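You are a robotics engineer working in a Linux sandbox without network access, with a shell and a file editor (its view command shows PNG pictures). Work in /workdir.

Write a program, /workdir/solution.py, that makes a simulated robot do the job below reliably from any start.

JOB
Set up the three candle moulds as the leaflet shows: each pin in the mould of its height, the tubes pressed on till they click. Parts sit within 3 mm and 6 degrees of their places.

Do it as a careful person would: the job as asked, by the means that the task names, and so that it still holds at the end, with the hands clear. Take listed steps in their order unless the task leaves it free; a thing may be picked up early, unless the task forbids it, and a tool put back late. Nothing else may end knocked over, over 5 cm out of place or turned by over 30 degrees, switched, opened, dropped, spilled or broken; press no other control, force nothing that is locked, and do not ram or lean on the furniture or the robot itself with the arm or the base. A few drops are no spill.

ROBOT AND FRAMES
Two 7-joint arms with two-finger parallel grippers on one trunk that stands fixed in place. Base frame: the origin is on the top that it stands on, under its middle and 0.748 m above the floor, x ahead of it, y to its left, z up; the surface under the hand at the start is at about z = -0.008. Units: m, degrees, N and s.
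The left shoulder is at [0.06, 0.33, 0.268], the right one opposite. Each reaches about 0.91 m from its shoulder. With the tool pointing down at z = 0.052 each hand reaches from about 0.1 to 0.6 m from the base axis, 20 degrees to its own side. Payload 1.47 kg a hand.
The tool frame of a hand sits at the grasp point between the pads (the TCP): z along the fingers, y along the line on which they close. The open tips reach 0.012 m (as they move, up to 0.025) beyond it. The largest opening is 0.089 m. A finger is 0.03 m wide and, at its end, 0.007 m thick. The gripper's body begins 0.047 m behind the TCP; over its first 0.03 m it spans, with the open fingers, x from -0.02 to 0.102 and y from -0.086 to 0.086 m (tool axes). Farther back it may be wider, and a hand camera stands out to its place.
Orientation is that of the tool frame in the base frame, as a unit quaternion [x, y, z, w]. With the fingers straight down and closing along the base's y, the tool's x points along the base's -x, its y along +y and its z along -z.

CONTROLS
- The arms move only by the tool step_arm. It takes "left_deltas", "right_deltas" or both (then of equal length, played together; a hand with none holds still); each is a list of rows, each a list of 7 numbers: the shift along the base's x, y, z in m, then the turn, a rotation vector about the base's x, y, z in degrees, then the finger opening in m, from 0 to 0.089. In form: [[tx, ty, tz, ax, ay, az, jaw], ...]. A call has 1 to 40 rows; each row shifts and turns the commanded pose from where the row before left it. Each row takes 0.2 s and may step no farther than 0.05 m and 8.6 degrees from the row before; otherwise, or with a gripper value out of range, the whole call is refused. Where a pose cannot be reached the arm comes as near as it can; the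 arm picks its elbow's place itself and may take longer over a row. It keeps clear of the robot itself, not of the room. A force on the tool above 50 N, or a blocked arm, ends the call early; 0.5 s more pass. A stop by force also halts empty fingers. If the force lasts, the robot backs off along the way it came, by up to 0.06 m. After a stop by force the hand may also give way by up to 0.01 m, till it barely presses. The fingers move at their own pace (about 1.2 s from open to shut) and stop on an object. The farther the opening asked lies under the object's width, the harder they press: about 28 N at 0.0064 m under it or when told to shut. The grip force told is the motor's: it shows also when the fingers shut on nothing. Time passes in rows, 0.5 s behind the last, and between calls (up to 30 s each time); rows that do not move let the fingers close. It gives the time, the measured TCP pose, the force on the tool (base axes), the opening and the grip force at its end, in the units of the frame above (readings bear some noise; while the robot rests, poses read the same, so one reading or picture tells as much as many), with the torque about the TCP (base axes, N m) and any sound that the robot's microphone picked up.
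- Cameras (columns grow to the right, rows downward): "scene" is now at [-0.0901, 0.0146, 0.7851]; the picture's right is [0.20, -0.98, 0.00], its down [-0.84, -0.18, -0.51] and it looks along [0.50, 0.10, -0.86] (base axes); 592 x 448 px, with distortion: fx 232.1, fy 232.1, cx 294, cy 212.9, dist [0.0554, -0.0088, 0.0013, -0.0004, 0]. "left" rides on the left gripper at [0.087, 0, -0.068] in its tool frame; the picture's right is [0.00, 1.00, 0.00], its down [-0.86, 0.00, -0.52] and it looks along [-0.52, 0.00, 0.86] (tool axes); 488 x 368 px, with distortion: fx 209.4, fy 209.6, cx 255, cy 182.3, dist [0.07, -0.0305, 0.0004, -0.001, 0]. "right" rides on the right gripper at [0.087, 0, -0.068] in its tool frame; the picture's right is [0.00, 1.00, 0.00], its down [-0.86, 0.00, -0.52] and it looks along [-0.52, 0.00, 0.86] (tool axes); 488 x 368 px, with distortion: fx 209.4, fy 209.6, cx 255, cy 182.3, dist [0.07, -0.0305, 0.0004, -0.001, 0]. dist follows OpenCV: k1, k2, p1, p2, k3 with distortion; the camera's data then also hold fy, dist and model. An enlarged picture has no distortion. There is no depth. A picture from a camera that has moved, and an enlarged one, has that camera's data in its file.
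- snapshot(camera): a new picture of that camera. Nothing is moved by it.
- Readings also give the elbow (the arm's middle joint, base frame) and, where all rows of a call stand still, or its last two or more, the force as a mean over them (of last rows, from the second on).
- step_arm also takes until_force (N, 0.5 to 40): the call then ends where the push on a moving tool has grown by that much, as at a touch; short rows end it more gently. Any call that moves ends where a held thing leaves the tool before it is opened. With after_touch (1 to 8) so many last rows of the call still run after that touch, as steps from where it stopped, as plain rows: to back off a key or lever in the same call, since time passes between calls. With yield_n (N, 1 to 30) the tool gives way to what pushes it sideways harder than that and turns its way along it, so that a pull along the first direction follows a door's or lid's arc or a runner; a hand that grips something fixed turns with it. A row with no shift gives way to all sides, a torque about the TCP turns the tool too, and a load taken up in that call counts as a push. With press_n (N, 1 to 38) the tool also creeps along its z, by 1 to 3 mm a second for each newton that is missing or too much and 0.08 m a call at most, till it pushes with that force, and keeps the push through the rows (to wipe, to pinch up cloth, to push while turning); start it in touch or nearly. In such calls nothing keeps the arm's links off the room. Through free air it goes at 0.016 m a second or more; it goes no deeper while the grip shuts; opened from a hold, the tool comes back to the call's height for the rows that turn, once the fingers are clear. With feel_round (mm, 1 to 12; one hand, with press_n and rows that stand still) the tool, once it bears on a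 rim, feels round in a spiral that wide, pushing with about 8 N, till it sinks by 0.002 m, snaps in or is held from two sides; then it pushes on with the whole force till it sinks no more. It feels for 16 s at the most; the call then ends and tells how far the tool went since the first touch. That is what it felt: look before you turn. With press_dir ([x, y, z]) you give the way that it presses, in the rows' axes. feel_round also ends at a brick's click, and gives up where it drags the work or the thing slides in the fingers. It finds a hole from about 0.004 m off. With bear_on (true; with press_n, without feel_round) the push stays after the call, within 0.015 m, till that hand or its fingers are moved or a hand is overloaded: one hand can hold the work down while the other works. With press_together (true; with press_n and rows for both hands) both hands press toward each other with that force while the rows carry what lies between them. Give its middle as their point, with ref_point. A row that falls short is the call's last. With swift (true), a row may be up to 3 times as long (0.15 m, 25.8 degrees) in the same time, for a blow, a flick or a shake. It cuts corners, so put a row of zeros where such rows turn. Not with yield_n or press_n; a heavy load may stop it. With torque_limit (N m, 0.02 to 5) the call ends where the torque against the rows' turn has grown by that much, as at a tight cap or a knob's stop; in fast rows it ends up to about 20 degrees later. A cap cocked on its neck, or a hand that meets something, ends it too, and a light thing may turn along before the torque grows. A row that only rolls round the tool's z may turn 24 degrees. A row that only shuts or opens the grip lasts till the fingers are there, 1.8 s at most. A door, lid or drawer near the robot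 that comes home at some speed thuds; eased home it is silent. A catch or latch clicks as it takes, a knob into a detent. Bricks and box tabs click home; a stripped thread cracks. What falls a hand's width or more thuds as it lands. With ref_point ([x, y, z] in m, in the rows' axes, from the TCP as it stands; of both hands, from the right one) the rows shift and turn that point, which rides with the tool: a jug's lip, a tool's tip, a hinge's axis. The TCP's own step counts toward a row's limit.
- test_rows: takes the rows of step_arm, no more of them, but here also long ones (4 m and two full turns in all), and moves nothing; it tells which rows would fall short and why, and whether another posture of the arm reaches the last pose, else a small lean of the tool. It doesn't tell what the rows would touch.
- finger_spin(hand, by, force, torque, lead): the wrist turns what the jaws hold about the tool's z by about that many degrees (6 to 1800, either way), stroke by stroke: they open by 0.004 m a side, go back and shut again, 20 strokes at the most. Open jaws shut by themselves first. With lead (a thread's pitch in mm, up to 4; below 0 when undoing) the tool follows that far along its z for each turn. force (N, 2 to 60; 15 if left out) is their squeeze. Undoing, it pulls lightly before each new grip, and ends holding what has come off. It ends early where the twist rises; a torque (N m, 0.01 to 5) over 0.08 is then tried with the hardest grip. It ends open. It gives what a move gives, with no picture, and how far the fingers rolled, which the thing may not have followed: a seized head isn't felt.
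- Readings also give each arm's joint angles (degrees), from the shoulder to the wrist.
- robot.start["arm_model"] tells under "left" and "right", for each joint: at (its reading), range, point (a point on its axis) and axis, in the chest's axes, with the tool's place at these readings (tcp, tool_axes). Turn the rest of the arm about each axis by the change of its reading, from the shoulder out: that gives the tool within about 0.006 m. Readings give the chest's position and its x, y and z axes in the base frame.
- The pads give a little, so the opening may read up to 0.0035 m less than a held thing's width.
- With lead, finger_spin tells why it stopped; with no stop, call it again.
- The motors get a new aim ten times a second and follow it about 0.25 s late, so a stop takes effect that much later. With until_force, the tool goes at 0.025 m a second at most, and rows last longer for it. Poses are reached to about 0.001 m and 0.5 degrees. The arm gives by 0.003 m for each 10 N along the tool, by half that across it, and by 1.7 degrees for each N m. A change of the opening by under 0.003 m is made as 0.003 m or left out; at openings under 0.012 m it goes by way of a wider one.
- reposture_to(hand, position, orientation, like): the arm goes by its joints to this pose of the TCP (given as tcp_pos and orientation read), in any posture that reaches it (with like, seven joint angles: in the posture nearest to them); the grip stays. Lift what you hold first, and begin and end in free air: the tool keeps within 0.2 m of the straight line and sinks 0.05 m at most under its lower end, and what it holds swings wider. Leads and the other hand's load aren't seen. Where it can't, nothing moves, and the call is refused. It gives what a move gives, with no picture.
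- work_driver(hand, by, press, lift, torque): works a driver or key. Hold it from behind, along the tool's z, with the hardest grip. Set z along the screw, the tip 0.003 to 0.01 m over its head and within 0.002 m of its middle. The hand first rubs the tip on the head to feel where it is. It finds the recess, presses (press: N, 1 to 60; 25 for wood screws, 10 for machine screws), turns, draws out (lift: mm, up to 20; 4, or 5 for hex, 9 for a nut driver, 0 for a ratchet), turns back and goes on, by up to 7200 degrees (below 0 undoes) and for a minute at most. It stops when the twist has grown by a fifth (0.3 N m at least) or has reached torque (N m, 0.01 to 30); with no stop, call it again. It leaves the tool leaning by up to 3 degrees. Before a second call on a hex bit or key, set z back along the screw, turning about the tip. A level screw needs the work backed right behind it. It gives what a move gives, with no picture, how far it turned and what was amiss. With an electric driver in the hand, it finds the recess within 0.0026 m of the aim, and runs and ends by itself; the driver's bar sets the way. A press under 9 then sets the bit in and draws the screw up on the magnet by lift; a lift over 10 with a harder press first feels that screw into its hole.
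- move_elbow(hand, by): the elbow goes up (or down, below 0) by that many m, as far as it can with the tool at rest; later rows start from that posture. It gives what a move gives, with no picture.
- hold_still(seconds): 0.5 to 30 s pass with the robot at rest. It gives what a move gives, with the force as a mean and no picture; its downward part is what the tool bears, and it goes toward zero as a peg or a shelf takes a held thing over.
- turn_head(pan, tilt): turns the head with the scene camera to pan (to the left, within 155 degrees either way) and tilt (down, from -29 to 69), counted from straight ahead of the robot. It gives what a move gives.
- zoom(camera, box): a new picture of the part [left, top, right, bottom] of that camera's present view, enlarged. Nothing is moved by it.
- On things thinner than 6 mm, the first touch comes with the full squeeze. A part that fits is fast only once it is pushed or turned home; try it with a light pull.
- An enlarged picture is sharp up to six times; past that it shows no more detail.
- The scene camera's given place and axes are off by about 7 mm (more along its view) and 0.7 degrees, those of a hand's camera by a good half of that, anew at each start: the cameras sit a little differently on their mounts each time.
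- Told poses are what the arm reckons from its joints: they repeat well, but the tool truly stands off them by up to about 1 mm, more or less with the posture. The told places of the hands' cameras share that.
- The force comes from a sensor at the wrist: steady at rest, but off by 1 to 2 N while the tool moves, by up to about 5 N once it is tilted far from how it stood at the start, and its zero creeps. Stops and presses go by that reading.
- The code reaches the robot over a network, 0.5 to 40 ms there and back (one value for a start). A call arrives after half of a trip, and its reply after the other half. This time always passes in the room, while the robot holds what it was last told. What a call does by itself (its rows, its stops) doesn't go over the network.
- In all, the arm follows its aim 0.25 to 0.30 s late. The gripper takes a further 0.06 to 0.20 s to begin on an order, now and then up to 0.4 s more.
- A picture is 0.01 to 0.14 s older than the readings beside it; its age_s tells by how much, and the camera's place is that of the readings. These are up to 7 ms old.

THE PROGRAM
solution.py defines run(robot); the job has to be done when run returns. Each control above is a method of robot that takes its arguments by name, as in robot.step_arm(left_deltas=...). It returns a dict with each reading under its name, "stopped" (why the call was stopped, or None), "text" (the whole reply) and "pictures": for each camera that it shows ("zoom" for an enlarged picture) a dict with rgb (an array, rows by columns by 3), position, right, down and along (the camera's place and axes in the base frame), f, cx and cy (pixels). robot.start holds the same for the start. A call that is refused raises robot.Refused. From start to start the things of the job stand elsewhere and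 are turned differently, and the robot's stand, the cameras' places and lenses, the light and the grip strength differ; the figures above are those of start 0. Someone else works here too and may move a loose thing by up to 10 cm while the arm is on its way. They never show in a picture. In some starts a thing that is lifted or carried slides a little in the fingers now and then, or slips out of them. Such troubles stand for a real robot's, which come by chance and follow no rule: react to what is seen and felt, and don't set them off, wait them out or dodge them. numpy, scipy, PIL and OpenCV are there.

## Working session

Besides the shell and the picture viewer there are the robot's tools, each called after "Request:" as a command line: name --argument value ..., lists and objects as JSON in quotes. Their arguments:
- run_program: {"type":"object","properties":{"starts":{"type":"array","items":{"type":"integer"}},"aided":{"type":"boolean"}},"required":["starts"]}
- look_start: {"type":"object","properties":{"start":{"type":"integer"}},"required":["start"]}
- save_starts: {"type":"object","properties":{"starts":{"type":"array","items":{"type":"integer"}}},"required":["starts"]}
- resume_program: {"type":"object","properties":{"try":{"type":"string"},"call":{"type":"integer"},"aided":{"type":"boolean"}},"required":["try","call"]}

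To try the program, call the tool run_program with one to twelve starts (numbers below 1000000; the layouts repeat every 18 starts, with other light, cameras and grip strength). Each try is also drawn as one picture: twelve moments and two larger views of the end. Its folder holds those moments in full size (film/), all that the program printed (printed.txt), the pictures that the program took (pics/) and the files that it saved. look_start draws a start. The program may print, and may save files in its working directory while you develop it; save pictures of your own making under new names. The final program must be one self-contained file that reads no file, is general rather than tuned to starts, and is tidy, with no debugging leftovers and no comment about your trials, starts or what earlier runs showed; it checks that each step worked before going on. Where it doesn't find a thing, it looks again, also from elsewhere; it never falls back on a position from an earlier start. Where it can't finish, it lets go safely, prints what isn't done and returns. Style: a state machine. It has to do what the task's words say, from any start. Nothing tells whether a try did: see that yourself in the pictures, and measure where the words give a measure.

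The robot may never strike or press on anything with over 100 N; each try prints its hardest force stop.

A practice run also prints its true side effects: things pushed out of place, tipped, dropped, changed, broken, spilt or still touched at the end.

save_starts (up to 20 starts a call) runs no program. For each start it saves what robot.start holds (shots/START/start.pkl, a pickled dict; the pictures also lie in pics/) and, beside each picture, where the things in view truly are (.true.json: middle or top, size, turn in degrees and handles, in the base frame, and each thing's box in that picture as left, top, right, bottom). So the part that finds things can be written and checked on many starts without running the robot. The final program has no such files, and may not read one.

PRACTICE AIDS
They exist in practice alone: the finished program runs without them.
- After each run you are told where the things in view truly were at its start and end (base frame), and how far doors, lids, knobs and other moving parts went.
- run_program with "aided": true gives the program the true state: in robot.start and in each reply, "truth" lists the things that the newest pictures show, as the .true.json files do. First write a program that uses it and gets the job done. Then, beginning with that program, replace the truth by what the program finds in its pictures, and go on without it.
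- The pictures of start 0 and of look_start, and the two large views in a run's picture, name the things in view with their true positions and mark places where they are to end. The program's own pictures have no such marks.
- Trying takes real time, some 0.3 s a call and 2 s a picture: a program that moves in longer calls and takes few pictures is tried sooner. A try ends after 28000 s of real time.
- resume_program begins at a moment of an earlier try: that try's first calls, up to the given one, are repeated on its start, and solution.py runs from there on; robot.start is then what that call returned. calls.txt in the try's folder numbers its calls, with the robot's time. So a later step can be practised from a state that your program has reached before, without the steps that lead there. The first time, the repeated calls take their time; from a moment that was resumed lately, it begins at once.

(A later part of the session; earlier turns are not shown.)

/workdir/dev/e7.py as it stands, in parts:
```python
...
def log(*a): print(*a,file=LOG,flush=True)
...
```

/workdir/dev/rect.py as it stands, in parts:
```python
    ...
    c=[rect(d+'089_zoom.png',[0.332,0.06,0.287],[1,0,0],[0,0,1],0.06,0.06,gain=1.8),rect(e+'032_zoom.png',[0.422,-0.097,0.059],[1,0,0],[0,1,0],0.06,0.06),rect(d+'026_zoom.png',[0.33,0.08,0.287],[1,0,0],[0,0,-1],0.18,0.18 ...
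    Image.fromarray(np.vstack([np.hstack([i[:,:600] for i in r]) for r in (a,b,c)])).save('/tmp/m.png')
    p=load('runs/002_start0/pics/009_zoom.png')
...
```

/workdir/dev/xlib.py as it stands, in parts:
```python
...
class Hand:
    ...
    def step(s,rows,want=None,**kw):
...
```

```bash
cd /workdir && grep -n -B4 -A3 "EVENT" runs/013_start41/log.txt | cut -c1-260 | sed -E 's/q \[[^]]*\]//'; grep -n -B3 -A1 "EVENT" runs/013_start53/log.txt runs/013_start47/log.txt runs/013_start44/log.txt| cut -c9-300 | sed -E 's/q \[[^]]*\]//'; tail -9 runs/013_start41/log.txt | sed -E 's/q \[[^]]*\]//'
cat > dev/ds.py <<'E'
import pickle,glob,cv2,numpy as np,sys
sys.path.insert(0,'/workdir')
def runs(): return sorted(glob.glob('/workdir/runs/01[234]_start*/data.pkl'))
def load(n):
    f=[r for r in runs() if r.endswith(f'start{n}/data.pkl')][-1] if isinstance(n,int) else n
    d=pickle.load(open(f,'rb'))['data']
    for e in d: e['pic']['rgb']=cv2.imdecode(e['pic']['rgb'],1)
    return d
def sheet(ims,cols=4,scale=1,out='/tmp/m.png',labels=None):
    ims=[cv2.resize(i,None,fx=scale,fy=scale,interpolation=cv2.INTER_AREA if scale<1 else cv2.INTER_LINEAR) for i in ims]
    h=max(i.shape[0] for i in ims);w=max(i.shape[1] for i in ims);rows=-(-len(ims)//cols)
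    M=np.zeros((rows*h,cols*w,3),np.uint8)
    for k,i in enumerate(ims):
        if i.ndim==2:i=np.dstack([i]*3)
        i=i.copy()
        if labels: cv2.putText(i,str(labels[k]),(2,12),0,0.42,(255,0,255),1)
        M[k//cols*h:k//cols*h+i.shape[0],k%cols*w:k%cols*w+i.shape[1]]=i
    cv2.imwrite(out,M[...,::-1])
E
cat > /tmp/a.py <<'E'
import sys;sys.path.insert(0,'dev')
from ds import *
d=load(41)
print([(e['tag'],e['pic']['rgb'].shape[:2]) for e in d][:3],len(d))
s=[e for e in d if not e['tag'].startswith(('survey','calib'))]
s=[e for e in s if 'medium' in e['tag'] or 'cap' in e['tag'] or 'tube' in e['tag'] or 'held long' in e['tag']]
sheet([e['pic']['rgb'] for e in s],5,0.4,labels=[e['tag'] for e in s]);print(s[0]['pic']['rgb'].shape)
E
python3 /tmp/a.py
```

```text
86-157.5 left go [0.309 0.456 0.124] err [ 0.6 -0.8  0.3] [ 0.1 -0.1 -0. ]  F [-0.2, 0.3, -0.4] w 0.03  {}
87-159.7 left go [0.309 0.456 0.084] err [ 0.1 -0.8  0.1] [ 0.  0. -0.]  F [0.1, 0.4, -0.3] w 0.03  {}
88-161.1 left go [0.309 0.456 0.084] err [ 0.  -0.8  0. ] [ 0.  0. -0.]  F [0.1, 0.5, -0.3] w 0.0044  {}
89-161.8 left go [0.309 0.456 0.114] err [ 0.2 -1.1  0.2] [ 0.1 -0.1 -0. ]  F [0.0, 0.4, -0.3] w 0.004  {}
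90:EVENT slid medium wick pin leg 0 t 161.8 [-0.3 -1.8 30.2] (0, -91.0) (array([0.311, 0.456, 0.041]), 3, -106.0) None None 0.004
91-163.2 left go [0.309 0.456 0.114] err [ 0.3 -1.   0.2] [ 0.1 -0.1 -0. ]  F [-0.1, 0.3, -0.2] w 0.03  {}
92-164.4 left go [0.309 0.456 0.2  ] err [ 0.2 -0.8  0.2] [ 0.2 -0.2 -0. ]  F [-0.3, 0.4, -0.9] w 0.03  {}
93-166.2 left jump [ -11.  -43.   -0.  162.    0.   60. -101.] [0.307 0.379 0.17 ] err [ 0.2 -0.2  0.1] [ 0.1 -0.1 -0. ]  F [-0.2, 0.5, -0.4] w 0.03  {}
_start53/log.txt-108-188.9 right go [ 0.335 -0.226  0.104] err [-0.4 -0.3 -0.3] [-0.1  0.2  0. ]  F [0.1, -0.2, -0.8] w 0.0455  {}
_start53/log.txt-109-190.1 right go [ 0.335 -0.226  0.204] err [-0.4 -0.4 -0.3] [-0.1  0.1 -0.1]  F [-0.1, -0.2, -0.6] w 0.0455  {}
_start53/log.txt-110-192.7 right go [0.227 0.077 0.204] err [ 0.4  0.2 -0.4] [-0.1  0.1  0. ]  F [0.1, -0.1, -0.1] w 0.0287 stopped in row 9 (right hand): the held thing left the tool; the comma {'heard': 'thud'}
_start53/log.txt:111:EVENT slid large mould tube leg 2 t 192.7 [-25.  -59.6 134.6] (0, -96.0) (array([0.168, 0.052, 0.029]), 90, -77.0) stopped in row 9 (right hand): the held thing left the tool; the commanded pose is now the measured one thud 0.0287
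_start53/log.txt-112-194.3 right go [0.227 0.077 0.204] err [ 0.5  0.1 -0.4] [-0.1  0.1 -0.1]  F [0.1, 0.0, -0.1] w 0.06  {}

_start47/log.txt-45-92.4 left jump [ -6. -28.   0. 154.  -0.  55. -96.] [0.366 0.36  0.17 ] err [-0.2  0.1  0.1] [ 0.  -0.2 -0.2]  F [0.1, 0.0, 0.0] w 0.0505  {}
_start47/log.txt-46-93.3 left go [0.366 0.36  0.17 ] err [-0.2  0.1  0.1] [-0.1 -0.1 -0.2]  F [0.2, 0.1, 0.0] w 0.0564  {}
_start47/log.txt-47-94.7 left go [0.366 0.36  0.078] err [-0.1 -0.2  0.5] [-0.1 -0.1 -0.2]  F [0.1, 0.1, 0.1] w 0.0564  {}
_start47/log.txt:48:EVENT moved on the way down medium mould plug [0.366 0.36  0.013] [0.329 0.388 0.013]
_start47/log.txt-49-95.9 left go [0.366 0.36  0.17 ] err [-0.3 -0.1  0.5] [ 0.  -0.2 -0.2]  F [0.2, 0.2, 0.1] w 0.0564  {}

_start44/log.txt-101-188.0 right jump [ 39. -14.  -0. 142.   0.  52. -51.] [ 0.353 -0.096  0.17 ] err [ 0.5 -0.9  0.1] [-0.2  0.1 -0.1]  F [-0.3, 0.3, -0.4] w 0.06  {}
_start44/log.txt-102-189.5 right go [ 0.353 -0.096  0.17 ] err [0.3 0.2 0.2] [-0.2  0.  -0.1]  F [-0.2, 0.3, -0.6] w 0.06  {}
_start44/log.txt-103-190.7 right go [ 0.353 -0.096  0.099] err [-0.2  0.1  0.4] [-0.2  0.1 -0.1]  F [-0.1, 0.2, -0.5] w 0.06  {}
_start44/log.txt:104:EVENT moved on the way down medium mould tube [ 0.353 -0.096  0.027] [ 0.343 -0.164  0.027]
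_start44/log.txt-105-191.7 right go [ 0.353 -0.096  0.17 ] err [-0.2 -0.3 -0.3] [-0.2  0.  -0.1]  F [-0.4, -0.3, -0.7] w 0.06  {}
218.8 right go [ 0.301 -0.152  0.025] err [ 0.5  0.5 -0.1] [-0.2 -0.1 -0.2]  F [0.4, 0.0, 0.3] w 0.0576  {}
219.5 right go [ 0.301 -0.152  0.055] err [-0.8  0.1  0.2] [-0.1 -0.2 -0.2]  F [0.6, 0.1, -0.4] w 0.0576  {}
220.7 right go [ 0.301 -0.152  0.155] err [-0.3 -0.3 -0.2] [-0.   0.2 -0. ]  F [0.2, -0.2, -0.3] w 0.0576  {}
223.2 right go [0.342 0.082 0.155] err [ 0.1 -0.9  0.3] [ 0.  0. -0.]  F [0.3, 0.0, -0.1] w 0.0576  {}
225.8 right go [ 0.301 -0.152  0.155] err [0.1 0.3 0.4] [ 0.  0. -0.]  F [0.6, 0.4, -0.1] w 0.0576  {}
227.0 right go [ 0.301 -0.152  0.055] err [0.1 0.4 0.6] [ 0.  0. -0.]  F [0.5, -0.1, -0.1] w 0.0576  {}
229.6 right go [ 0.301 -0.152  0.026] err [0.3 0.7 0.1] [ 0.  0. -0.]  F [0.3, 0.0, -0.2] w 0.0576  {}
230.9 right go [ 0.301 -0.152  0.026] err [ 0.3  0.7 -0. ] [ 0.  0. -0.]  F [0.3, 0.0, -0.1] w 0.0696  {}
232.3 right go [ 0.301 -0.152  0.17 ] err [0.3 0.3 0.4] [ 0.1 -0.1 -0.2]  F [0.7, 0.3, -0.5] w 0.0696  {}
[('survey left', (372, 488)), ('survey left', (372, 488)), ('survey left', (372, 488))] 55
(372, 488, 3)
```

View /tmp/m.png

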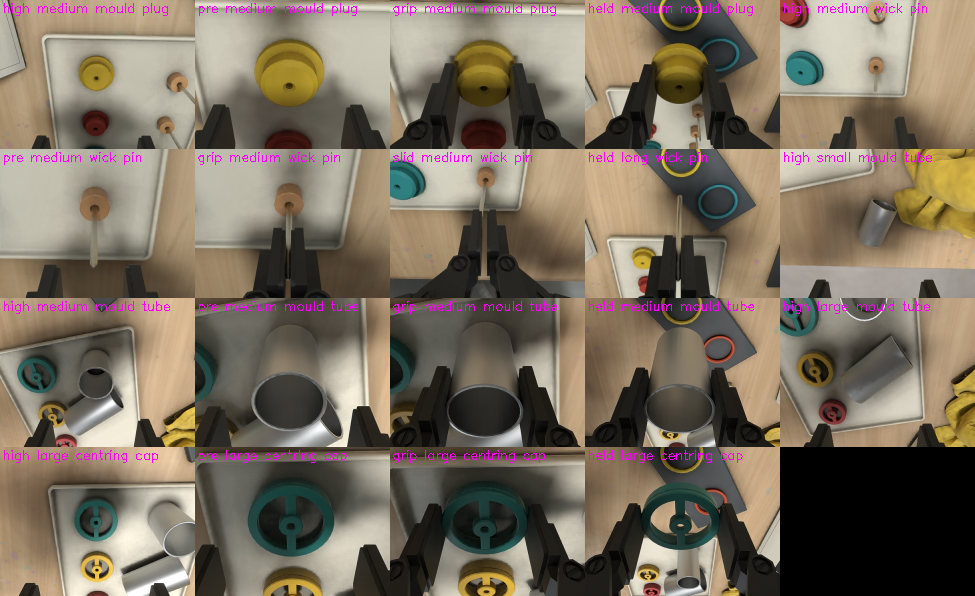

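```bash
cd /workdir
cat > /tmp/a.py <<'E'
import sys;sys.path.insert(0,'dev')
from ds import *
for n in (37,38,40,41,43,45):
    d=load(n)
    print(n,[(e['tag'][:9],e['reading']['left_grip_width'],e['reading']['left_gripper_force']) for e in d if 'pin' in e['tag'] and e['tag'][:4] in('grip','held','slid')])
d=load(41)
s=[e for e in d if e['tag'] in('grip medium wick pin','slid medium wick pin','grip long wick pin','held long wick pin','grip large centring cap','held large centring cap')]
sheet([e['pic']['rgb'] for e in s],3,0.9,labels=[e['tag'] for e in s])
E
python3 /tmp/a.py
```

```text
37 [('grip shor', 0.0041, 25.5), ('held shor', 0.0041, 25.0), ('grip medi', 0.0041, 25.2), ('held medi', 0.0041, 25.7), ('grip long', 0.0041, 25.4), ('held long', 0.0041, 25.7)]
38 [('grip medi', 0.0041, 25.7), ('held medi', 0.0037, 24.9)]
40 [('grip shor', 0.0036, 24.8), ('held shor', 0.0036, 25.0), ('grip medi', 0.0036, 26.0), ('held medi', 0.0036, 24.9), ('grip long', 0.0036, 25.2), ('held long', 0.0036, 25.6)]
41 [('grip shor', 0.0044, 25.8), ('held shor', 0.004, 25.7), ('grip medi', 0.0044, 25.5), ('slid medi', 0.004, 0.4), ('grip long', 0.0044, 25.6), ('held long', 0.0044, 25.5)]
43 [('grip shor', 0.0039, 24.9), ('held shor', 0.0039, 25.5), ('grip medi', 0.0039, 25.4), ('held medi', 0.0039, 25.4), ('grip long', 0.0039, 25.4), ('held long', 0.0036, 25.5)]
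45 [('grip shor', 0.004, 25.6), ('held shor', 0.004, 25.3), ('grip medi', 0.004, 24.9), ('held medi', 0.004, 24.7), ('grip long', 0.004, 25.8), ('held long', 0.004, 25.3)]
```

View /tmp/m.png

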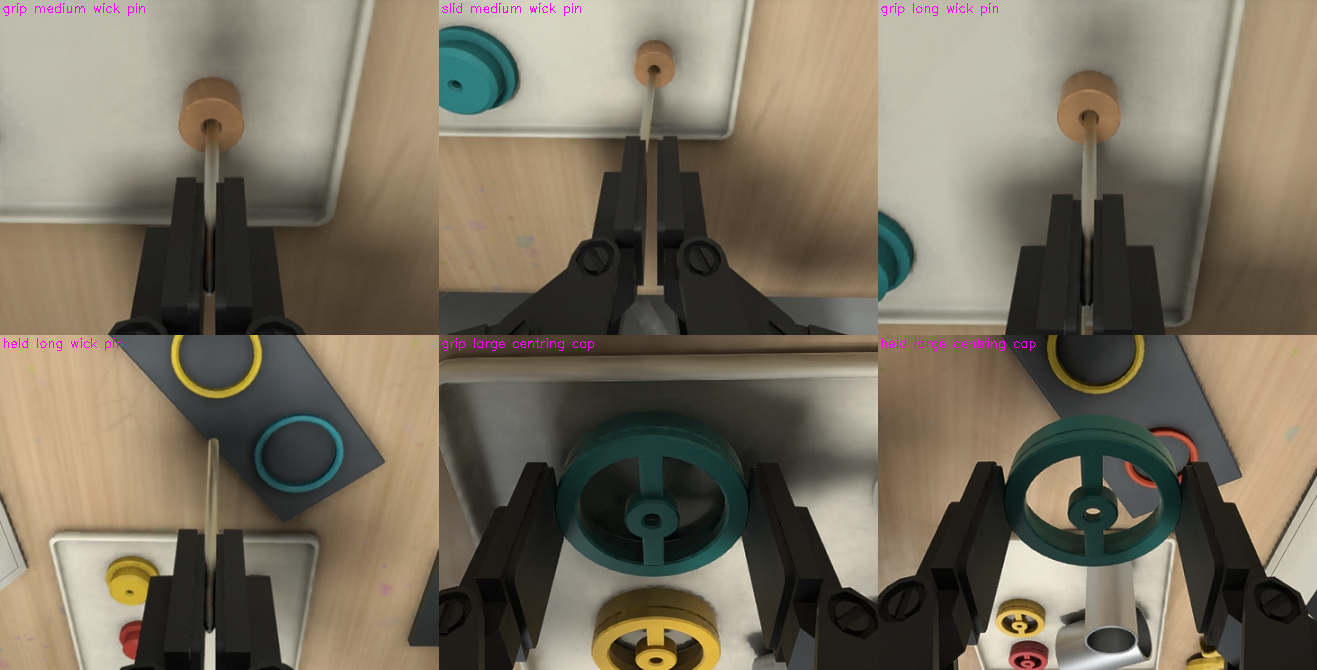

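```bash
cd /workdir && cat > /tmp/a.py <<'E'
import sys;sys.path.insert(0,'dev')
from ds import *
import time
def edges(rgb,sig=1.1,k=3.0):
    im=cv2.GaussianBlur(np.log(rgb.astype(np.float32)+40),(0,0),sig)
    gx,gy=cv2.Sobel(im,-1,1,0,scale=1/8),cv2.Sobel(im,-1,0,1,scale=1/8)
    xx,yy,xy=(gx*gx).mean(2),(gy*gy).mean(2),(gx*gy).mean(2)
    ang=0.5*np.arctan2(2*xy,xx-yy);mag=np.sqrt(np.hypot(xx-yy,2*xy))
    v,u=np.indices(mag.shape,dtype=np.float32);c,s=np.cos(ang),np.sin(ang)
    at=lambda t:cv2.remap(mag,u+t*c,v+t*s,cv2.INTER_LINEAR)
    a,b=at(-1),at(1);noise=np.percentile(mag,35)
    keep=(mag>a)&(mag>=b)&(mag-np.minimum(at(-3),at(3))>max(k*noise,0.005))
    n,lab,st,_=cv2.connectedComponentsWithStats(keep.astype(np.uint8))
    keep&=st[lab,4]>=6
    return keep,noise
ims=[];lab=[]
for n,tag,k in ((41,'survey left',0),(46,'survey right',0),(50,'survey mid',2),(43,'pre medium wick pin',0),(45,'pre medium mould tube',0),(47,'held large centring cap',0)):
    e=[e for e in load(n) if e['tag']==tag][k];rgb=e['pic']['rgb'];t=time.time();m,no=edges(rgb);print(no,time.time()-t)
    o=rgb.copy();o[m]=(255,0,255);ims.append(o)
sheet(ims,3)
E
python3 /tmp/a.py
```

```text
0.004193454 0.03859758377075195
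0.005931186 0.01942300796508789
0.005052086 0.018344640731811523
0.0033109104 0.01905536651611328
0.0031782466 0.019334793090820312
0.004140454 0.02036571502685547
```

View /tmp/m.png

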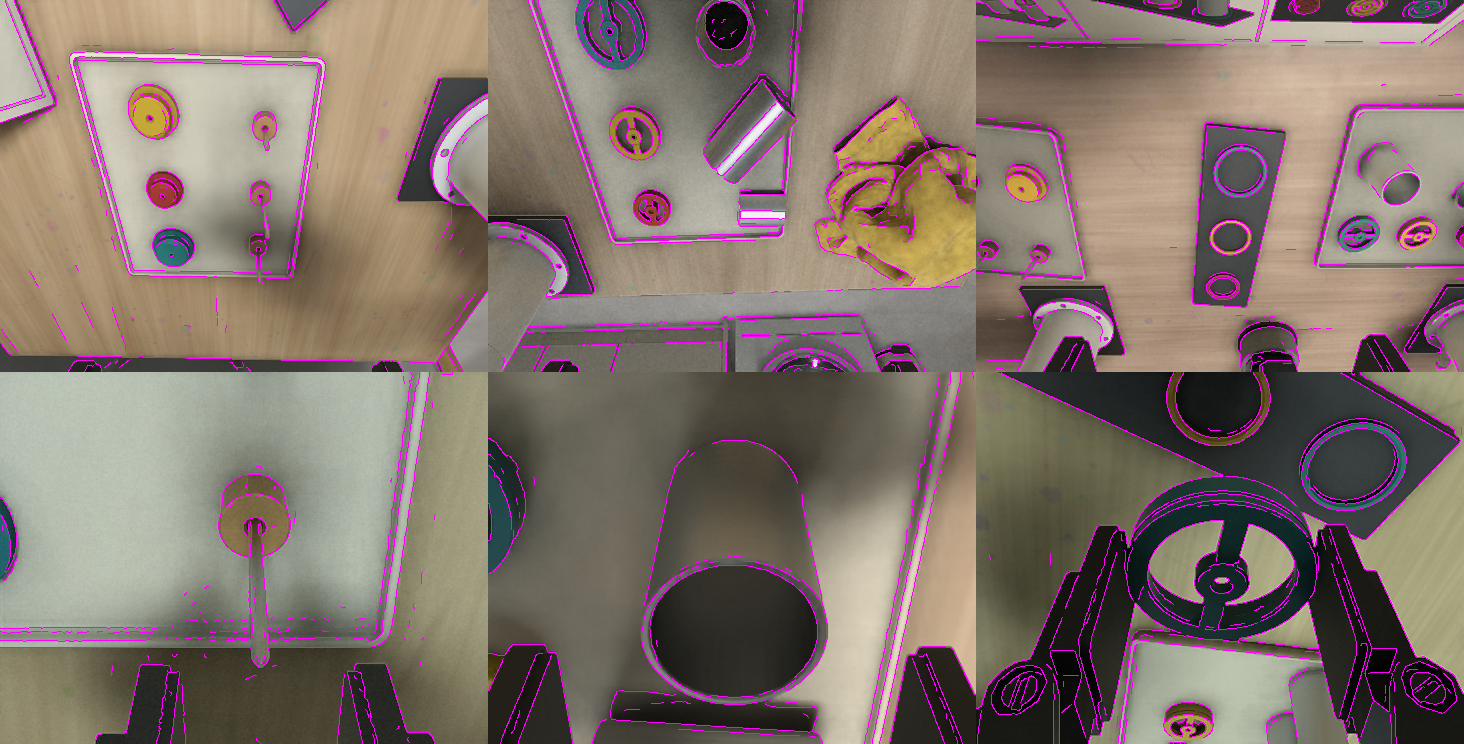

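```bash
mkdir -p /workdir/src && cd /workdir && cat > src/a_base.py <<'E'
"""Sets up three candle moulds on their plate: plugs, pins, tubes, caps.

The parts are found by matching their outlines to the edges in the hand
cameras' pictures. A state machine takes one part after the other from where
it lies to its place, and looks again before and after every contact.
"""
import copy
import functools
import itertools

import cv2
import numpy as np
from scipy.spatial import cKDTree
from scipy.spatial.transform import Rotation

MM = 0.001
UP = np.array([0.0, 0.0, 1.0])


# ---------------------------------------------------------------- geometry

def unit(v):
    return np.asarray(v, float) / max(np.linalg.norm(v), 1e-12)


def flat(v):
    """The level part of a vector."""
    return np.asarray(v, float) * [1, 1, 0]


def turn(axis, degrees):
    """The matrix of a turn about an axis."""
    return cv2.Rodrigues(unit(axis) * np.radians(degrees))[0]


def rotation_vector(matrix):
    return Rotation.from_matrix(matrix).as_rotvec()


def angle(a, b):
    """The angle between two vectors, in degrees."""
    return float(np.degrees(np.arccos(np.clip(unit(a) @ unit(b), -1, 1))))


def swing(a, b):
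    """The shortest turn that takes direction a to direction b."""
    return turn(np.cross(a, b), angle(a, b))


def heading(v):
    return float(np.degrees(np.arctan2(v[1], v[0])))


def wrap(degrees, period=360.0):
    return (degrees + period / 2) % period - period / 2


def attitude(yaw, lean=0.0):
    """Axes whose z leans from upright towards the heading yaw."""
    return turn(UP, yaw) @ turn([0, 1, 0], lean)


def pointing_down(yaw, tilt=0.0):
    """Tool axes with the camera's side towards yaw; a tilt raises that side."""
    return turn(UP, yaw) @ turn([1, 0, 0], 180) @ turn([0, 1, 0], tilt)


def grid(*axes):
    """All combinations of the values given for each coordinate, one a row."""
    return np.stack(np.meshgrid(*axes, indexing="ij"), -1).reshape(-1, len(axes)).astype(float)


def steps(low, high, step):
    """Even steps from low to high, none longer than step."""
    return np.linspace(low, high, int(np.ceil(abs(high - low) / step - 1e-9)) + 1)
E
cat > src/b_parts.py <<'E'


# ------------------------------------------------------------------- parts

KINDS = ("plug", "pin", "tube", "cap")
SIZES = ("small", "medium", "large")
RED, YELLOW, TEAL, GREY, BROWN = range(5)

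# Proportions of the kit in mm; its scale is measured on the plate.
TUBE_RADIUS = (17.0, 20.0, 23.0)
TUBE_LENGTH = (50.0, 65.0, 80.0)
RING_PITCH = 93.0
PLATE_HALF = (140.0, 45.0)
PLATE_THICKNESS = 10.0


class Shape:
    """The outline of a turned part, with its foot at the origin and z as its axis.

    solids: (inner radius, outer radius, bottom, top) of the rings that it is made of.
    rims: (radius, height) of its round edges.
    bars: (from, to) of its straight edges.
    """

    def __init__(self, solids, rims, bars=(), colour=None):
        self.solids = np.array(solids, float).reshape(-1, 4) * MM
        self.colour = colour
        points, tangents = [], []
        for radius, height, *offset in rims:
            a = np.linspace(0, 2 * np.pi, int(1.6 * radius) + 4, endpoint=False)
            points.append(np.c_[radius * np.cos(a) + sum(offset), radius * np.sin(a), 0 * a + height])
            tangents.append(np.c_[-np.sin(a), np.cos(a), 0 * a])
        for start, end in np.array(bars, float):
            count = int(np.sqrt(np.linalg.norm(end - start)) * 1.3) + 2
            points.append(np.linspace(start, end, count)[1:-1])
            tangents.append(np.tile(unit(end - start), (count - 2, 1)))
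        self.points = np.vstack(points) * MM
        self.tangents = np.vstack(tangents)
        self.walls = np.array([(outer, z) for _, outer, bottom, top in solids
                               for z in steps(bottom + 1.5, top - 1.5, 3.5)]).reshape(-1, 2) * MM

    def outline(self, eye):
        """Points and tangents of the edges that show from the eye."""
        radius, z = np.tile(self.walls, (2, 1)).T
        spread = np.arccos(np.clip(radius / np.hypot(eye[0], eye[1]), 0, 1))
        a = np.arctan2(eye[1], eye[0]) + spread * np.repeat([1, -1], len(self.walls))
        sides = np.c_[radius * np.cos(a), radius * np.sin(a), z][spread > 0.3]
        points = np.vstack([self.points, sides])
        tangents = np.vstack([self.tangents, np.tile(UP, (len(sides), 1))])
        shown = ~self.hides(points, eye, -0.15 * MM)
        return points[shown], tangents[shown]

    def hides(self, points, eye, margin):
        """Which points the part, grown by the margin, hides from the eye."""
        inner, outer, bottom, top = (self.solids + np.array([-1, 1, -1, 1]) * margin).T[:, :, None]
        ray = eye - points + 1e-9
        ends = np.array([bottom - points[:, 2], top - points[:, 2]]) / ray[:, 2]
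        enter, leave = np.clip(np.sort(ends, axis=0), 0, 1)
        a, b = (ray[:, :2] ** 2).sum(1), (ray[:, :2] * points[:, :2]).sum(1)
        along = np.array([np.clip(-b / a, enter, leave), enter, leave])
        radii = np.sqrt(np.abs(a * along ** 2 + 2 * b * along + (points[:, :2] ** 2).sum(1)))
        return ((leave > enter) & (radii[0] < outer) & (radii.max(0) > inner)).any(0)


@functools.lru_cache(maxsize=None)
def shape_of(kind, size):
    r, length = TUBE_RADIUS[size], TUBE_LENGTH[size]
    if kind == "plug":
        return Shape([(0, r + 3, 1, 8), (0, r - 2, 8, 18.5), (0, r - 4.5, 18.5, 21)],
                     [(r + 3, 1), (r + 3, 8), (r - 2, 8), (r - 2, 18.5), (r - 4.5, 21), (4, 21)], colour=size)
    if kind == "pin":
        return Shape([(0, 2, 2, length + 14)], [(1, 0), (1, length + 16)])
    if kind == "tube":
        return Shape([(r - 2, r, 0, length)],
                     [(r, 0), (r - 2, 0), (r, length), (r - 2, length)], colour=GREY)
    if kind == "cap":
        spokes = [((x * 7, y, 12), (x * (r - 2), y, 12)) for x in (-1, 1) for y in (-2.75, 2.75)]
        return Shape([(r + 0.8, r + 3.8, 0, 8), (r - 2, r + 3.8, 8, 12), (2.4, 7.5, 8, 14)],
                     [(r + 3.8, 0), (r + 0.8, 0), (r + 3.8, 12), (r - 2, 12), (r - 2, 8),
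                      (7.5, 14), (7.5, 8), (2.4, 14)], spokes, colour=size)
    if kind == "stand":
        return Shape([(0, 11, 0, 16)], [(11, 0), (11, 16)], colour=BROWN)
    if kind == "ring":
        return Shape([(r + 5.7, r + 8, 0, 6)], [(r + 8, 0), (r + 8, 6), (r + 5.7, 6), (r + 3.7, 0)], colour=size)
    corners = [(x * PLATE_HALF[0], y * PLATE_HALF[1], 0) for x, y in ((1, 1), (1, -1), (-1, -1), (-1, 1))]
    return Shape([], [], [(corners[i - 1], corners[i]) for i in range(4)])


class Thing:
    """A part of the kit and where it is believed to be."""

    def __init__(self, kind, size, foot, axes, scale):
        self.kind, self.size, self.scale = kind, size, scale
        self.foot, self.axes = np.array(foot, float), axes
        self.shape = shape_of(kind, size)

    @property
    def axis(self):
        return self.axes[:, 2]

    def to_world(self, points):
        return self.foot + self.scale * np.asarray(points) @ self.axes.T

    def to_own(self, points):
        return (points - self.foot) @ self.axes / self.scale

    def outline(self, eye):
        points, tangents = self.shape.outline(self.to_own(eye))
        return self.to_world(points), tangents @ self.axes.T
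E
cat > dev/v0.py <<'E'
import sys;sys.path.insert(0,'/workdir/dev')
from ds import *
exec(open('/workdir/src/a_base.py').read());exec(open('/workdir/src/b_parts.py').read())
np.set_printoptions(precision=2,suppress=True,linewidth=200)
class Mount:
    def __init__(s): s.x=np.zeros(7)
class View:
    def __init__(s,e,mount):
        p=e['pic'];s.e=e;s.rgb=p['rgb'];s.f0=p['f'];s.c=np.array([p['cx'],p['cy']]);s.m=mount
        u,_,vt=np.linalg.svd(np.c_[p['right'],p['down'],p['along']]);s.R0=u@vt;s.C0=np.array(p['position'])
        im=s.rgb.astype(np.float32);lv=cv2.GaussianBlur(im,(0,0),4)+40;im=cv2.GaussianBlur(im,(0,0),1.1)
        gx,gy=cv2.Sobel(im,-1,1,0,scale=1/8)/lv,cv2.Sobel(im,-1,0,1,scale=1/8)/lv
        xx,yy,xy=(gx*gx).mean(2),(gy*gy).mean(2),(gx*gy).mean(2)
        ang=0.5*np.arctan2(2*xy,xx-yy);mag=np.sqrt(np.hypot(xx-yy,2*xy))
        v,u=np.indices(mag.shape,dtype=np.float32);c,n=np.cos(ang),np.sin(ang)
        at=lambda t:cv2.remap(mag,u+t*c,v+t*n,cv2.INTER_LINEAR)
        a,b=at(-1),at(1);noise=np.percentile(mag,35)
        k=(mag>a)&(mag>=b)&(mag-np.minimum(at(-3),at(3))>max(2.5*noise,0.005))
        _,lab,st,_=cv2.connectedComponentsWithStats(k.astype(np.uint8));k&=st[lab,4]>=6
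        t=0.5*(a[k]-b[k])/(a[k]+b[k]-2*mag[k]);s.E=np.c_[u[k]+t*c[k],v[k]+t*n[k]];s.A=ang[k];s.k=k
        s.tree=cKDTree(np.c_[s.E,8*np.cos(2*s.A),8*np.sin(2*s.A)])
    @property
    def R(s): return s.R0@cv2.Rodrigues(s.m.x[3:6])[0]
    @property
    def C(s): return s.C0+s.R0@s.m.x[:3]
    @property
    def f(s): return s.f0*(1+s.m.x[6])
    def proj(s,P):
        q=(P-s.C)@s.R;return q[...,:2]/q[...,2:]*s.f+s.c,q[...,2]
    def match(s,P,T):
        u,z=s.proj(P);d=s.proj(P+1e-4*T)[0]-u;a=np.arctan2(d[:,0],-d[:,1]);n=np.c_[np.cos(a),np.sin(a)]
        dist,i=s.tree.query(np.c_[u,8*np.cos(2*a),8*np.sin(2*a)]);px=z/s.f
        r=((s.E[i]-u)*n).sum(1)*px;xn=((u-s.c)/s.f*n).sum(1);g=np.c_[n,-xn]@s.R.T
        ok=(u>3).all(1)&(u<np.array(s.rgb.shape[1::-1])-3).all(1)
        return r,np.where(ok,np.maximum(dist-0.7,0)*px,1),g,px,xn*z
def draw(v,things,z=1):
    o=cv2.resize(v.rgb,None,fx=z,fy=z)
    for t in things:
        for p in v.proj(t.outline(v.C)[0])[0]: cv2.circle(o,tuple(int(x) for x in ((p+.5)*z-.5)*8),6,(255,0,255),-1,cv2.LINE_AA,3)
    return o
def fit(t,views,sig,group=lambda t:[t],cam=None,tols=(8,6,4,3,2,1.5,1,.7,.5,.5)):
    sig=np.r_[sig,cam if cam is not None else np.full(7,1e-9)];x=np.zeros(14)
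    for tol in tols:
        H=np.diag(1/sig**2);b=-x/sig**2
        for v in views:
            P,T=map(np.vstack,zip(*[k.outline(v.C) for k in group(t)]))
            r,d,g,px,jf=v.match(P,T);w=np.exp(-(d/np.maximum(tol*MM,1.2*px))**2)/((0.5*MM)**2+px**2)
            J=np.c_[g,np.cross(P-t.foot,g),(g*(P-t.foot)).sum(1),-g@v.R,-np.cross(P-v.C,g)@v.R,jf]
            H+=J.T@(J*w[:,None]);b+=J.T@(w*r)
        dx=np.linalg.solve(H,b);x+=dx
        t.foot=t.foot+dx[:3];t.axes=cv2.Rodrigues(dx[3:6])[0]@t.axes;t.scale*=1+dx[6]
        if cam is not None: views[0].m.x+=dx[7:]
    return t
def plate_group(p): return [p]+[Thing('ring',i,p.to_world([(i-1)*RING_PITCH*MM,0,0]),p.axes,p.scale) for i in range(3)]
def TT(e): return {t['name']:t for t in e['truth']}
def calib(n,fsig=1e-9):
    d=load(n);M={h:Mount() for h in('left','right')};out={}
    for h in M:
        vs=[View(e,M[h]) for e in d if e['hand']==h and e['tag'] in('calib','survey mid')]
        t=[TT(v.e) for v in vs if 'mould plate' in TT(v.e)][0]['mould plate'];s=t['size'][0]/.28
        p=Thing('plate',0,[*t['centre'][:2],t['foot_top_z'][0]+0.01*s],attitude(t['yaw']),s);f0=p.foot.copy()
        fit(p,vs,[.02,.02,.02,1e-9,1e-9,.1,.05],plate_group,[.005]*3+[.01]*3+[fsig],(12,10,8,6,5,4,3,3,2,2,1.5,1,1,.7,.5,.5))
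        out[h]=(p,vs,(p.foot-f0)/MM,p.scale/s,t)
    return d,M,out
E
cat > /tmp/a.py <<'E'
exec(open('dev/v0.py').read())
for n in (37,38,41,44,45):
    d,M,o=calib(n)
    for h in M: print(n,h,o[h][2],round(o[h][3],4),M[h].x[:3]/MM,np.degrees(M[h].x[3:6]),o[h][4]['size'],o[h][4]['foot_top_z'])
p,vs=o['left'][:2]
sheet([draw(v,plate_group(p),1.5) for v in vs[3:7]],2)
E
python3 /tmp/a.py
```

```text
Traceback (most recent call last):
  File "/tmp/a.py", line 3, in <module>
    d,M,o=calib(n)
          ~~~~~^^^
  File "<string>", line 60, in calib
  File "<string>", line 55, in TT
TypeError: string indices must be integers, not 'str'
```

View /tmp/m.png

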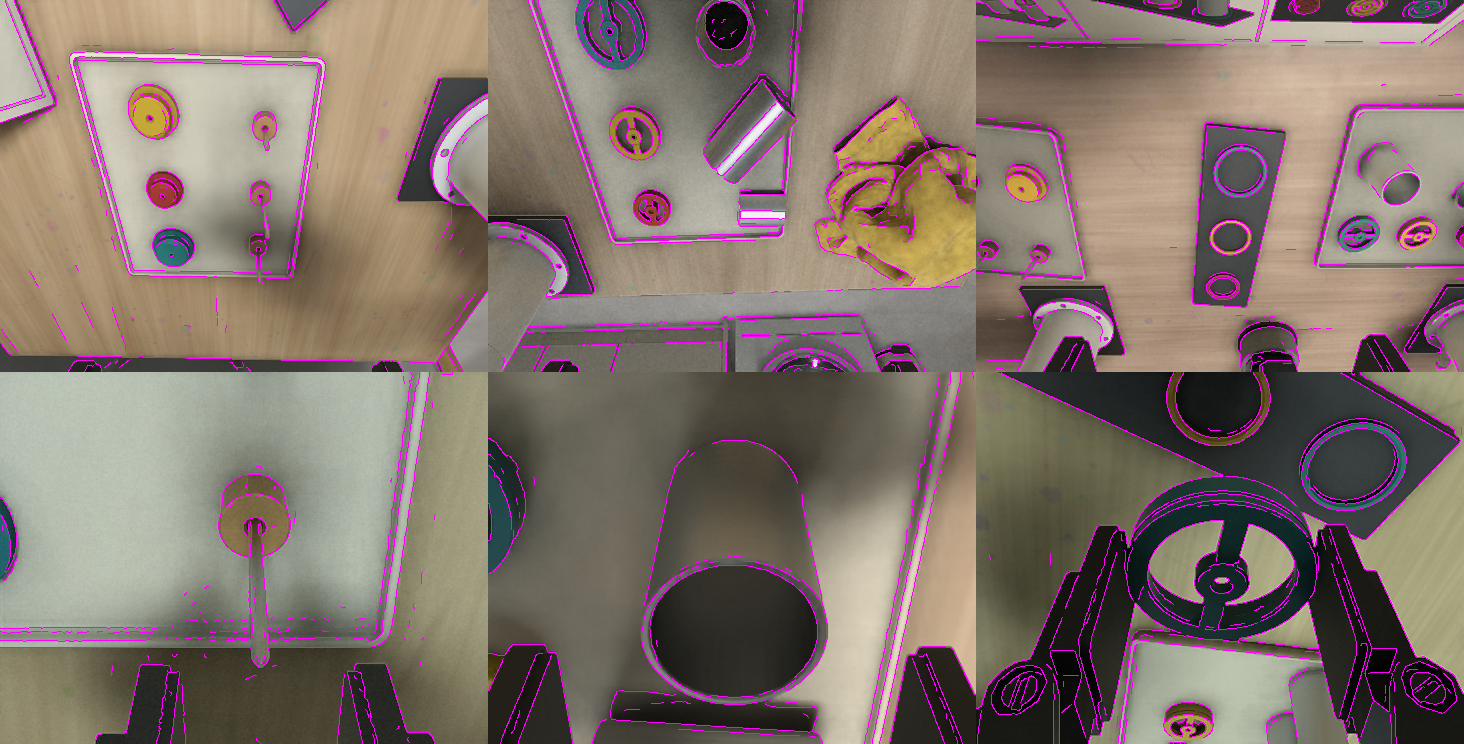

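```bash
cd /workdir && sed -i "s/^def TT(e): .*/def TT(e): return e['truth']/" dev/v0.py && python3 /tmp/a.py
```

```text
37 left [ 0.47  0.06 -0.09] 0.994 [ 0.25 -1.74 -6.85] [ 0.01  0.18 -0.24] [0.281, 0.09, 0.016] [-0.001, 0.015]
37 right [ 0.2  -0.02  0.13] 0.9885 [ 2.8  -0.73  3.96] [-0.33  0.15 -0.11] [0.281, 0.09, 0.016] [-0.001, 0.015]
38 left [ 0.39 -0.21  0.76] 0.9925 [4.12 6.95 1.14] [-0.02  0.59 -0.05] [0.272, 0.087, 0.016] [-0.009, 0.007]
38 right [0.35 0.58 0.02] 0.9931 [4.4  3.02 2.26] [ 0.   -0.39 -0.02] [0.272, 0.087, 0.016] [-0.009, 0.007]
41 left [-0.15  0.28  1.26] 0.9892 [ 3.36 -2.14 -6.01] [-0.19  0.17 -0.15] [0.301, 0.097, 0.017] [-0.007, 0.01]
41 right [-0.13  0.28 -0.69] 0.9857 [ 2.27  0.02 -1.53] [-0.03 -0.03 -0.1 ] [0.301, 0.097, 0.017] [-0.007, 0.01]
44 left [0.01 0.07 2.93] 0.9961 [ 1.84  2.61 -5.28] [ 0.19 -0.1   0.27] [0.277, 0.089, 0.016] [-0.009, 0.007]
44 right [-0.27  0.05 -1.42] 0.9772 [-3.93 -1.71 13.28] [-0.59 -0.02  0.56] [0.277, 0.089, 0.016] [-0.009, 0.007]
45 left [-0.05  0.09  1.12] 0.9794 [ 4.04 -1.02 -2.81] [ 0.22 -0.09  0.09] [0.277, 0.089, 0.016] [-0.005, 0.011]
45 right [ 0.75  0.17 -0.29] 0.9916 [0.11 0.37 8.64] [ 0.05  0.18 -0.31] [0.277, 0.089, 0.016] [-0.005, 0.011]
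```

View /tmp/m.png

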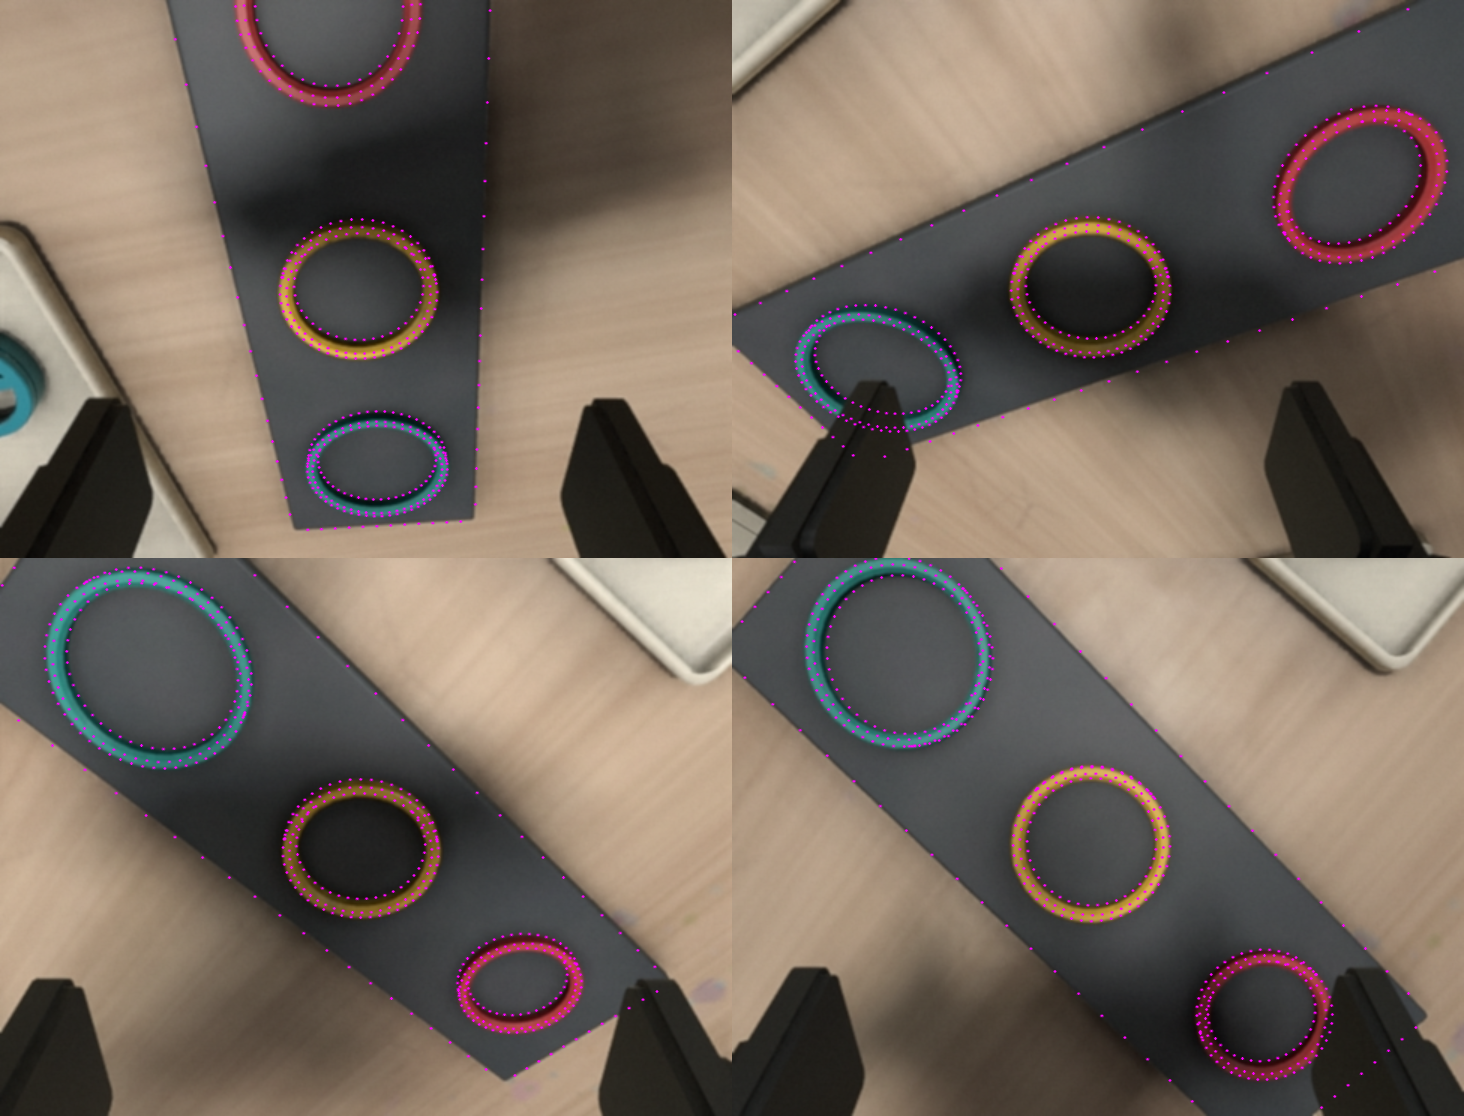

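```bash
cd /workdir && python3 - <<'E'
import re
s=open('src/b_parts.py').read()
s=s.replace("return Shape([(r + 5.7, r + 8, 0, 6)], [(r + 8, 0), (r + 8, 6), (r + 5.7, 6), (r + 3.7, 0)], colour=size)","return Shape([(r + 3.7, r + 8, 0, 4), (r + 5.7, r + 8, 4, 6)], [(r + 8, 0), (r + 8, 6), (r + 3.7, 4), (r + 3.7, 0)], colour=size)")
open('src/b_parts.py','w').write(s)
E
cat > /tmp/a.py <<'E'
exec(open('dev/v0.py').read())
for n in (37,38,39,40,41,42,43,44,45):
  for fs in (1e-9,0.02):
    d,M,o=calib(n,fs)
    for h in M:
        p,vs=o[h][:2]
        rs=[fit(k,vs,[.002,.002,1e-9,1e-9,1e-9,1e-9,.05],tols=(1,.7,.5,.5)) for k in plate_group(p)[1:]]
        sc=[np.mean(np.concatenate([v.match(*k.outline(v.C))[1] for k in plate_group(p)[2:3]])<0.4*MM) for v in vs[-5:]]
        print(n,h[0],o[h][2],round(o[h][3],4),M[h].x[:3]/MM,np.degrees(M[h].x[3:6]),round(M[h].x[6],4),'ring',np.array([p.to_own(k.foot)[0]/MM for k in rs]),np.array([100*(k.scale/p.scale-1) for k in rs]),round(np.mean(sc),2))
E
python3 /tmp/a.py
```

```text
37 l [ 0.54  0.02 -0.15] 0.9906 [ 0.23 -2.02 -5.96] [-0.06  0.19 -0.16] 0.0 ring [-92.95   0.03  92.95] [0.22 0.37 0.37] 0.75
37 r [0.22 0.01 0.34] 0.9892 [ 3.15 -0.58  3.55] [-0.31  0.04  0.01] -0.0 ring [-92.98   0.03  92.92] [0.25 0.52 0.53] 0.71
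37 l [ 0.54  0.02 -0.18] 0.9904 [ 0.18 -1.99 -6.09] [-0.05  0.2  -0.17] 0.0009 ring [-92.95   0.03  92.96] [0.22 0.37 0.38] 0.75
37 r [0.23 0.01 0.53] 0.9955 [ 3.01 -0.31  3.61] [-0.25  0.09 -0.08] -0.0078 ring [-92.97   0.03  92.91] [0.29 0.49 0.56] 0.7
38 l [ 0.35 -0.23  0.53] 0.9909 [3.99 6.58 1.78] [-0.09  0.64 -0.23] 0.0 ring [-92.92  -0.02  92.95] [0.5  0.47 0.47] 0.77
38 r [0.31 0.53 0.51] 0.9977 [4.72 3.17 1.02] [-0.03 -0.48  0.13] 0.0 ring [-92.95   0.04  92.93] [0.54 0.51 0.25] 0.75
38 l [ 0.35 -0.22  0.54] 0.9901 [4.17 6.73 1.22] [-0.05  0.58 -0.17] 0.0036 ring [-92.93  -0.02  92.97] [0.49 0.46 0.48] 0.78
38 r [0.3  0.53 0.43] 0.9942 [4.73 3.02 1.03] [-0.06 -0.49  0.13] 0.0041 ring [-92.95   0.04  92.94] [0.53 0.52 0.24] 0.74
39 l [-0.64  0.55 -0.5 ] 0.9921 [ 3.46  0.44 -5.4 ] [-0.04 -0.35  0.24] 0.0 ring [-92.91   0.01  92.94] [0.64 0.5  0.58] 0.73
39 r [-1.3   0.13  0.31] 0.9911 [-3.76  0.25 -4.64] [ 0.03 -0.28  0.12] -0.0 ring [-92.92   0.03  92.93] [0.34 0.47 0.42] 0.67
39 l [-0.64  0.55 -0.51] 0.9919 [ 3.45  0.45 -5.43] [-0.03 -0.35  0.24] 0.0004 ring [-92.91   0.01  92.94] [0.64 0.5  0.58] 0.73
39 r [-1.31  0.13  0.42] 0.9969 [-3.7   0.46 -4.81] [ 0.09 -0.3   0.19] -0.0056 ring [-92.91   0.03  92.93] [0.35 0.45 0.42] 0.68
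40 l [0.07 0.19 1.34] 0.9932 [ 3.78 -0.    3.36] [-0.16  0.01  0.41] 0.0 ring [-92.93   0.    92.96] [0.51 0.62 0.54] 0.68
40 r [ 0.1  -0.15  0.12] 0.9921 [ 6.1   0.42 -0.44] [ 0.3  -0.02 -0.09] -0.0 ring [-92.96   0.02  92.93] [0.25 0.61 0.77] 0.64
40 l [0.07 0.17 1.41] 0.9922 [3.83 0.14 2.79] [-0.13 -0.01  0.41] 0.0034 ring [-92.93   0.01  92.98] [0.48 0.64 0.57] 0.67
40 r [ 0.09 -0.17  0.44] 1.0006 [ 6.08  0.84 -0.83] [ 0.39 -0.01 -0.13] -0.0084 ring [-92.95   0.03  92.92] [0.25 0.61 0.75] 0.64
41 l [-0.17  0.24  0.55] 0.9886 [ 3.43 -2.91 -5.09] [-0.3   0.15 -0.16] 0.0 ring [-92.97   0.01  92.96] [0.21 0.52 0.72] 0.79
41 r [-0.1   0.25 -0.24] 0.9895 [ 2.34 -0.03 -2.63] [-0.08 -0.05 -0.04] 0.0 ring [-92.94  -0.    92.97] [0.05 0.41 0.62] 0.79
41 l [-0.17  0.24  0.54] 0.9885 [ 3.45 -2.89 -5.17] [-0.29  0.15 -0.16] 0.0005 ring [-92.97   0.01  92.96] [0.21 0.52 0.71] 0.79
41 r [-0.11  0.24 -0.36] 0.9838 [ 2.27 -0.26 -2.61] [-0.14 -0.03 -0.09] 0.0064 ring [-92.95  -0.    92.98] [0.   0.43 0.59] 0.8
42 l [-0.04 -0.53  0.27] 0.9893 [2.87 0.1  3.25] [ 0.24 -0.29 -0.28] 0.0 ring [-92.95   0.    92.94] [0.33 0.36 0.4 ] 0.77
42 r [ 0.03 -0.56 -0.67] 0.9879 [ 0.94 -3.06  3.58] [-0.06  0.07  0.01] 0.0 ring [-92.88  -0.03  92.95] [0.59 0.42 0.42] 0.76
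42 l [-0.04 -0.53  0.16] 0.9878 [2.59 0.3  2.6 ] [ 0.3  -0.21 -0.38] 0.0049 ring [-92.96  -0.    92.95] [0.31 0.4  0.39] 0.77
42 r [ 0.01 -0.55 -0.91] 0.9768 [ 1.08 -3.46  3.96] [-0.17  0.03  0.15] 0.011 ring [-92.9   -0.02  92.96] [0.57 0.45 0.38] 0.76
43 l [ 0.08 -0.1   0.96] 0.9946 [-1.99 -3.59 -0.88] [-0.08  0.09  0.42] -0.0 ring [-92.95   0.01  92.94] [0.23 0.35 0.5 ] 0.79
43 r [-0.06  0.2   0.28] 0.9959 [ 0.87  0.12 -6.12] [ 0.1  -0.21  0.23] -0.0 ring [-92.9   -0.03  92.93] [0.44 0.52 0.44] 0.68
43 l [ 0.08 -0.1   0.97] 0.9948 [-1.95 -3.61 -0.81] [-0.09  0.08  0.43] -0.0006 ring [-92.94   0.01  92.94] [0.22 0.34 0.51] 0.79
43 r [-0.06  0.2   0.34] 0.999 [ 0.82  0.22 -6.24] [ 0.12 -0.19  0.19] -0.003 ring [-92.89  -0.03  92.93] [0.43 0.52 0.44] 0.68
44 l [ 0.1  -0.04  0.7 ] 0.9933 [ 1.88  1.08 -2.79] [ 0.1  -0.12  0.41] 0.0 ring [-92.94   0.02  92.94] [0.41 0.57 0.57] 0.66
44 r [-0.08 -0.11 -1.06] 0.9837 [-4.64 -1.3  11.76] [-0.56  0.19  0.13] 0.0 ring [-92.96   0.04  92.91] [0.33 0.39 0.52] 0.68
44 l [ 0.1  -0.04  0.7 ] 0.9932 [ 1.88  1.08 -2.79] [ 0.1  -0.12  0.41] 0.0 ring [-92.94   0.02  92.94] [0.41 0.57 0.57] 0.66
44 r [-0.13 -0.09 -1.14] 0.9742 [-4.33 -1.59 12.05] [-0.63  0.11  0.38] 0.009 ring [-92.97   0.03  92.91] [0.37 0.4  0.54] 0.68
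45 l [-0.07 -0.07  0.78] 0.9809 [ 4.45 -1.19 -2.79] [ 0.22 -0.2  -0.08] 0.0 ring [-92.97   0.06  92.9 ] [0.51 0.54 0.31] 0.7
45 r [ 0.73  0.16 -0.06] 0.9942 [0.52 0.38 7.95] [ 0.03  0.07 -0.18] -0.0 ring [-92.92  -0.01  92.96] [0.46 0.51 0.52] 0.68
45 l [-0.08 -0.08  0.59] 0.9799 [ 3.57 -0.87 -5.  ] [ 0.32  0.04 -0.39] 0.0125 ring [-93.     0.07  92.92] [0.56 0.59 0.28] 0.69
45 r [0.74 0.16 0.01] 0.997 [0.49 0.49 7.91] [ 0.06  0.08 -0.2 ] -0.0029 ring [-92.91  -0.01  92.96] [0.48 0.51 0.53] 0.68
```

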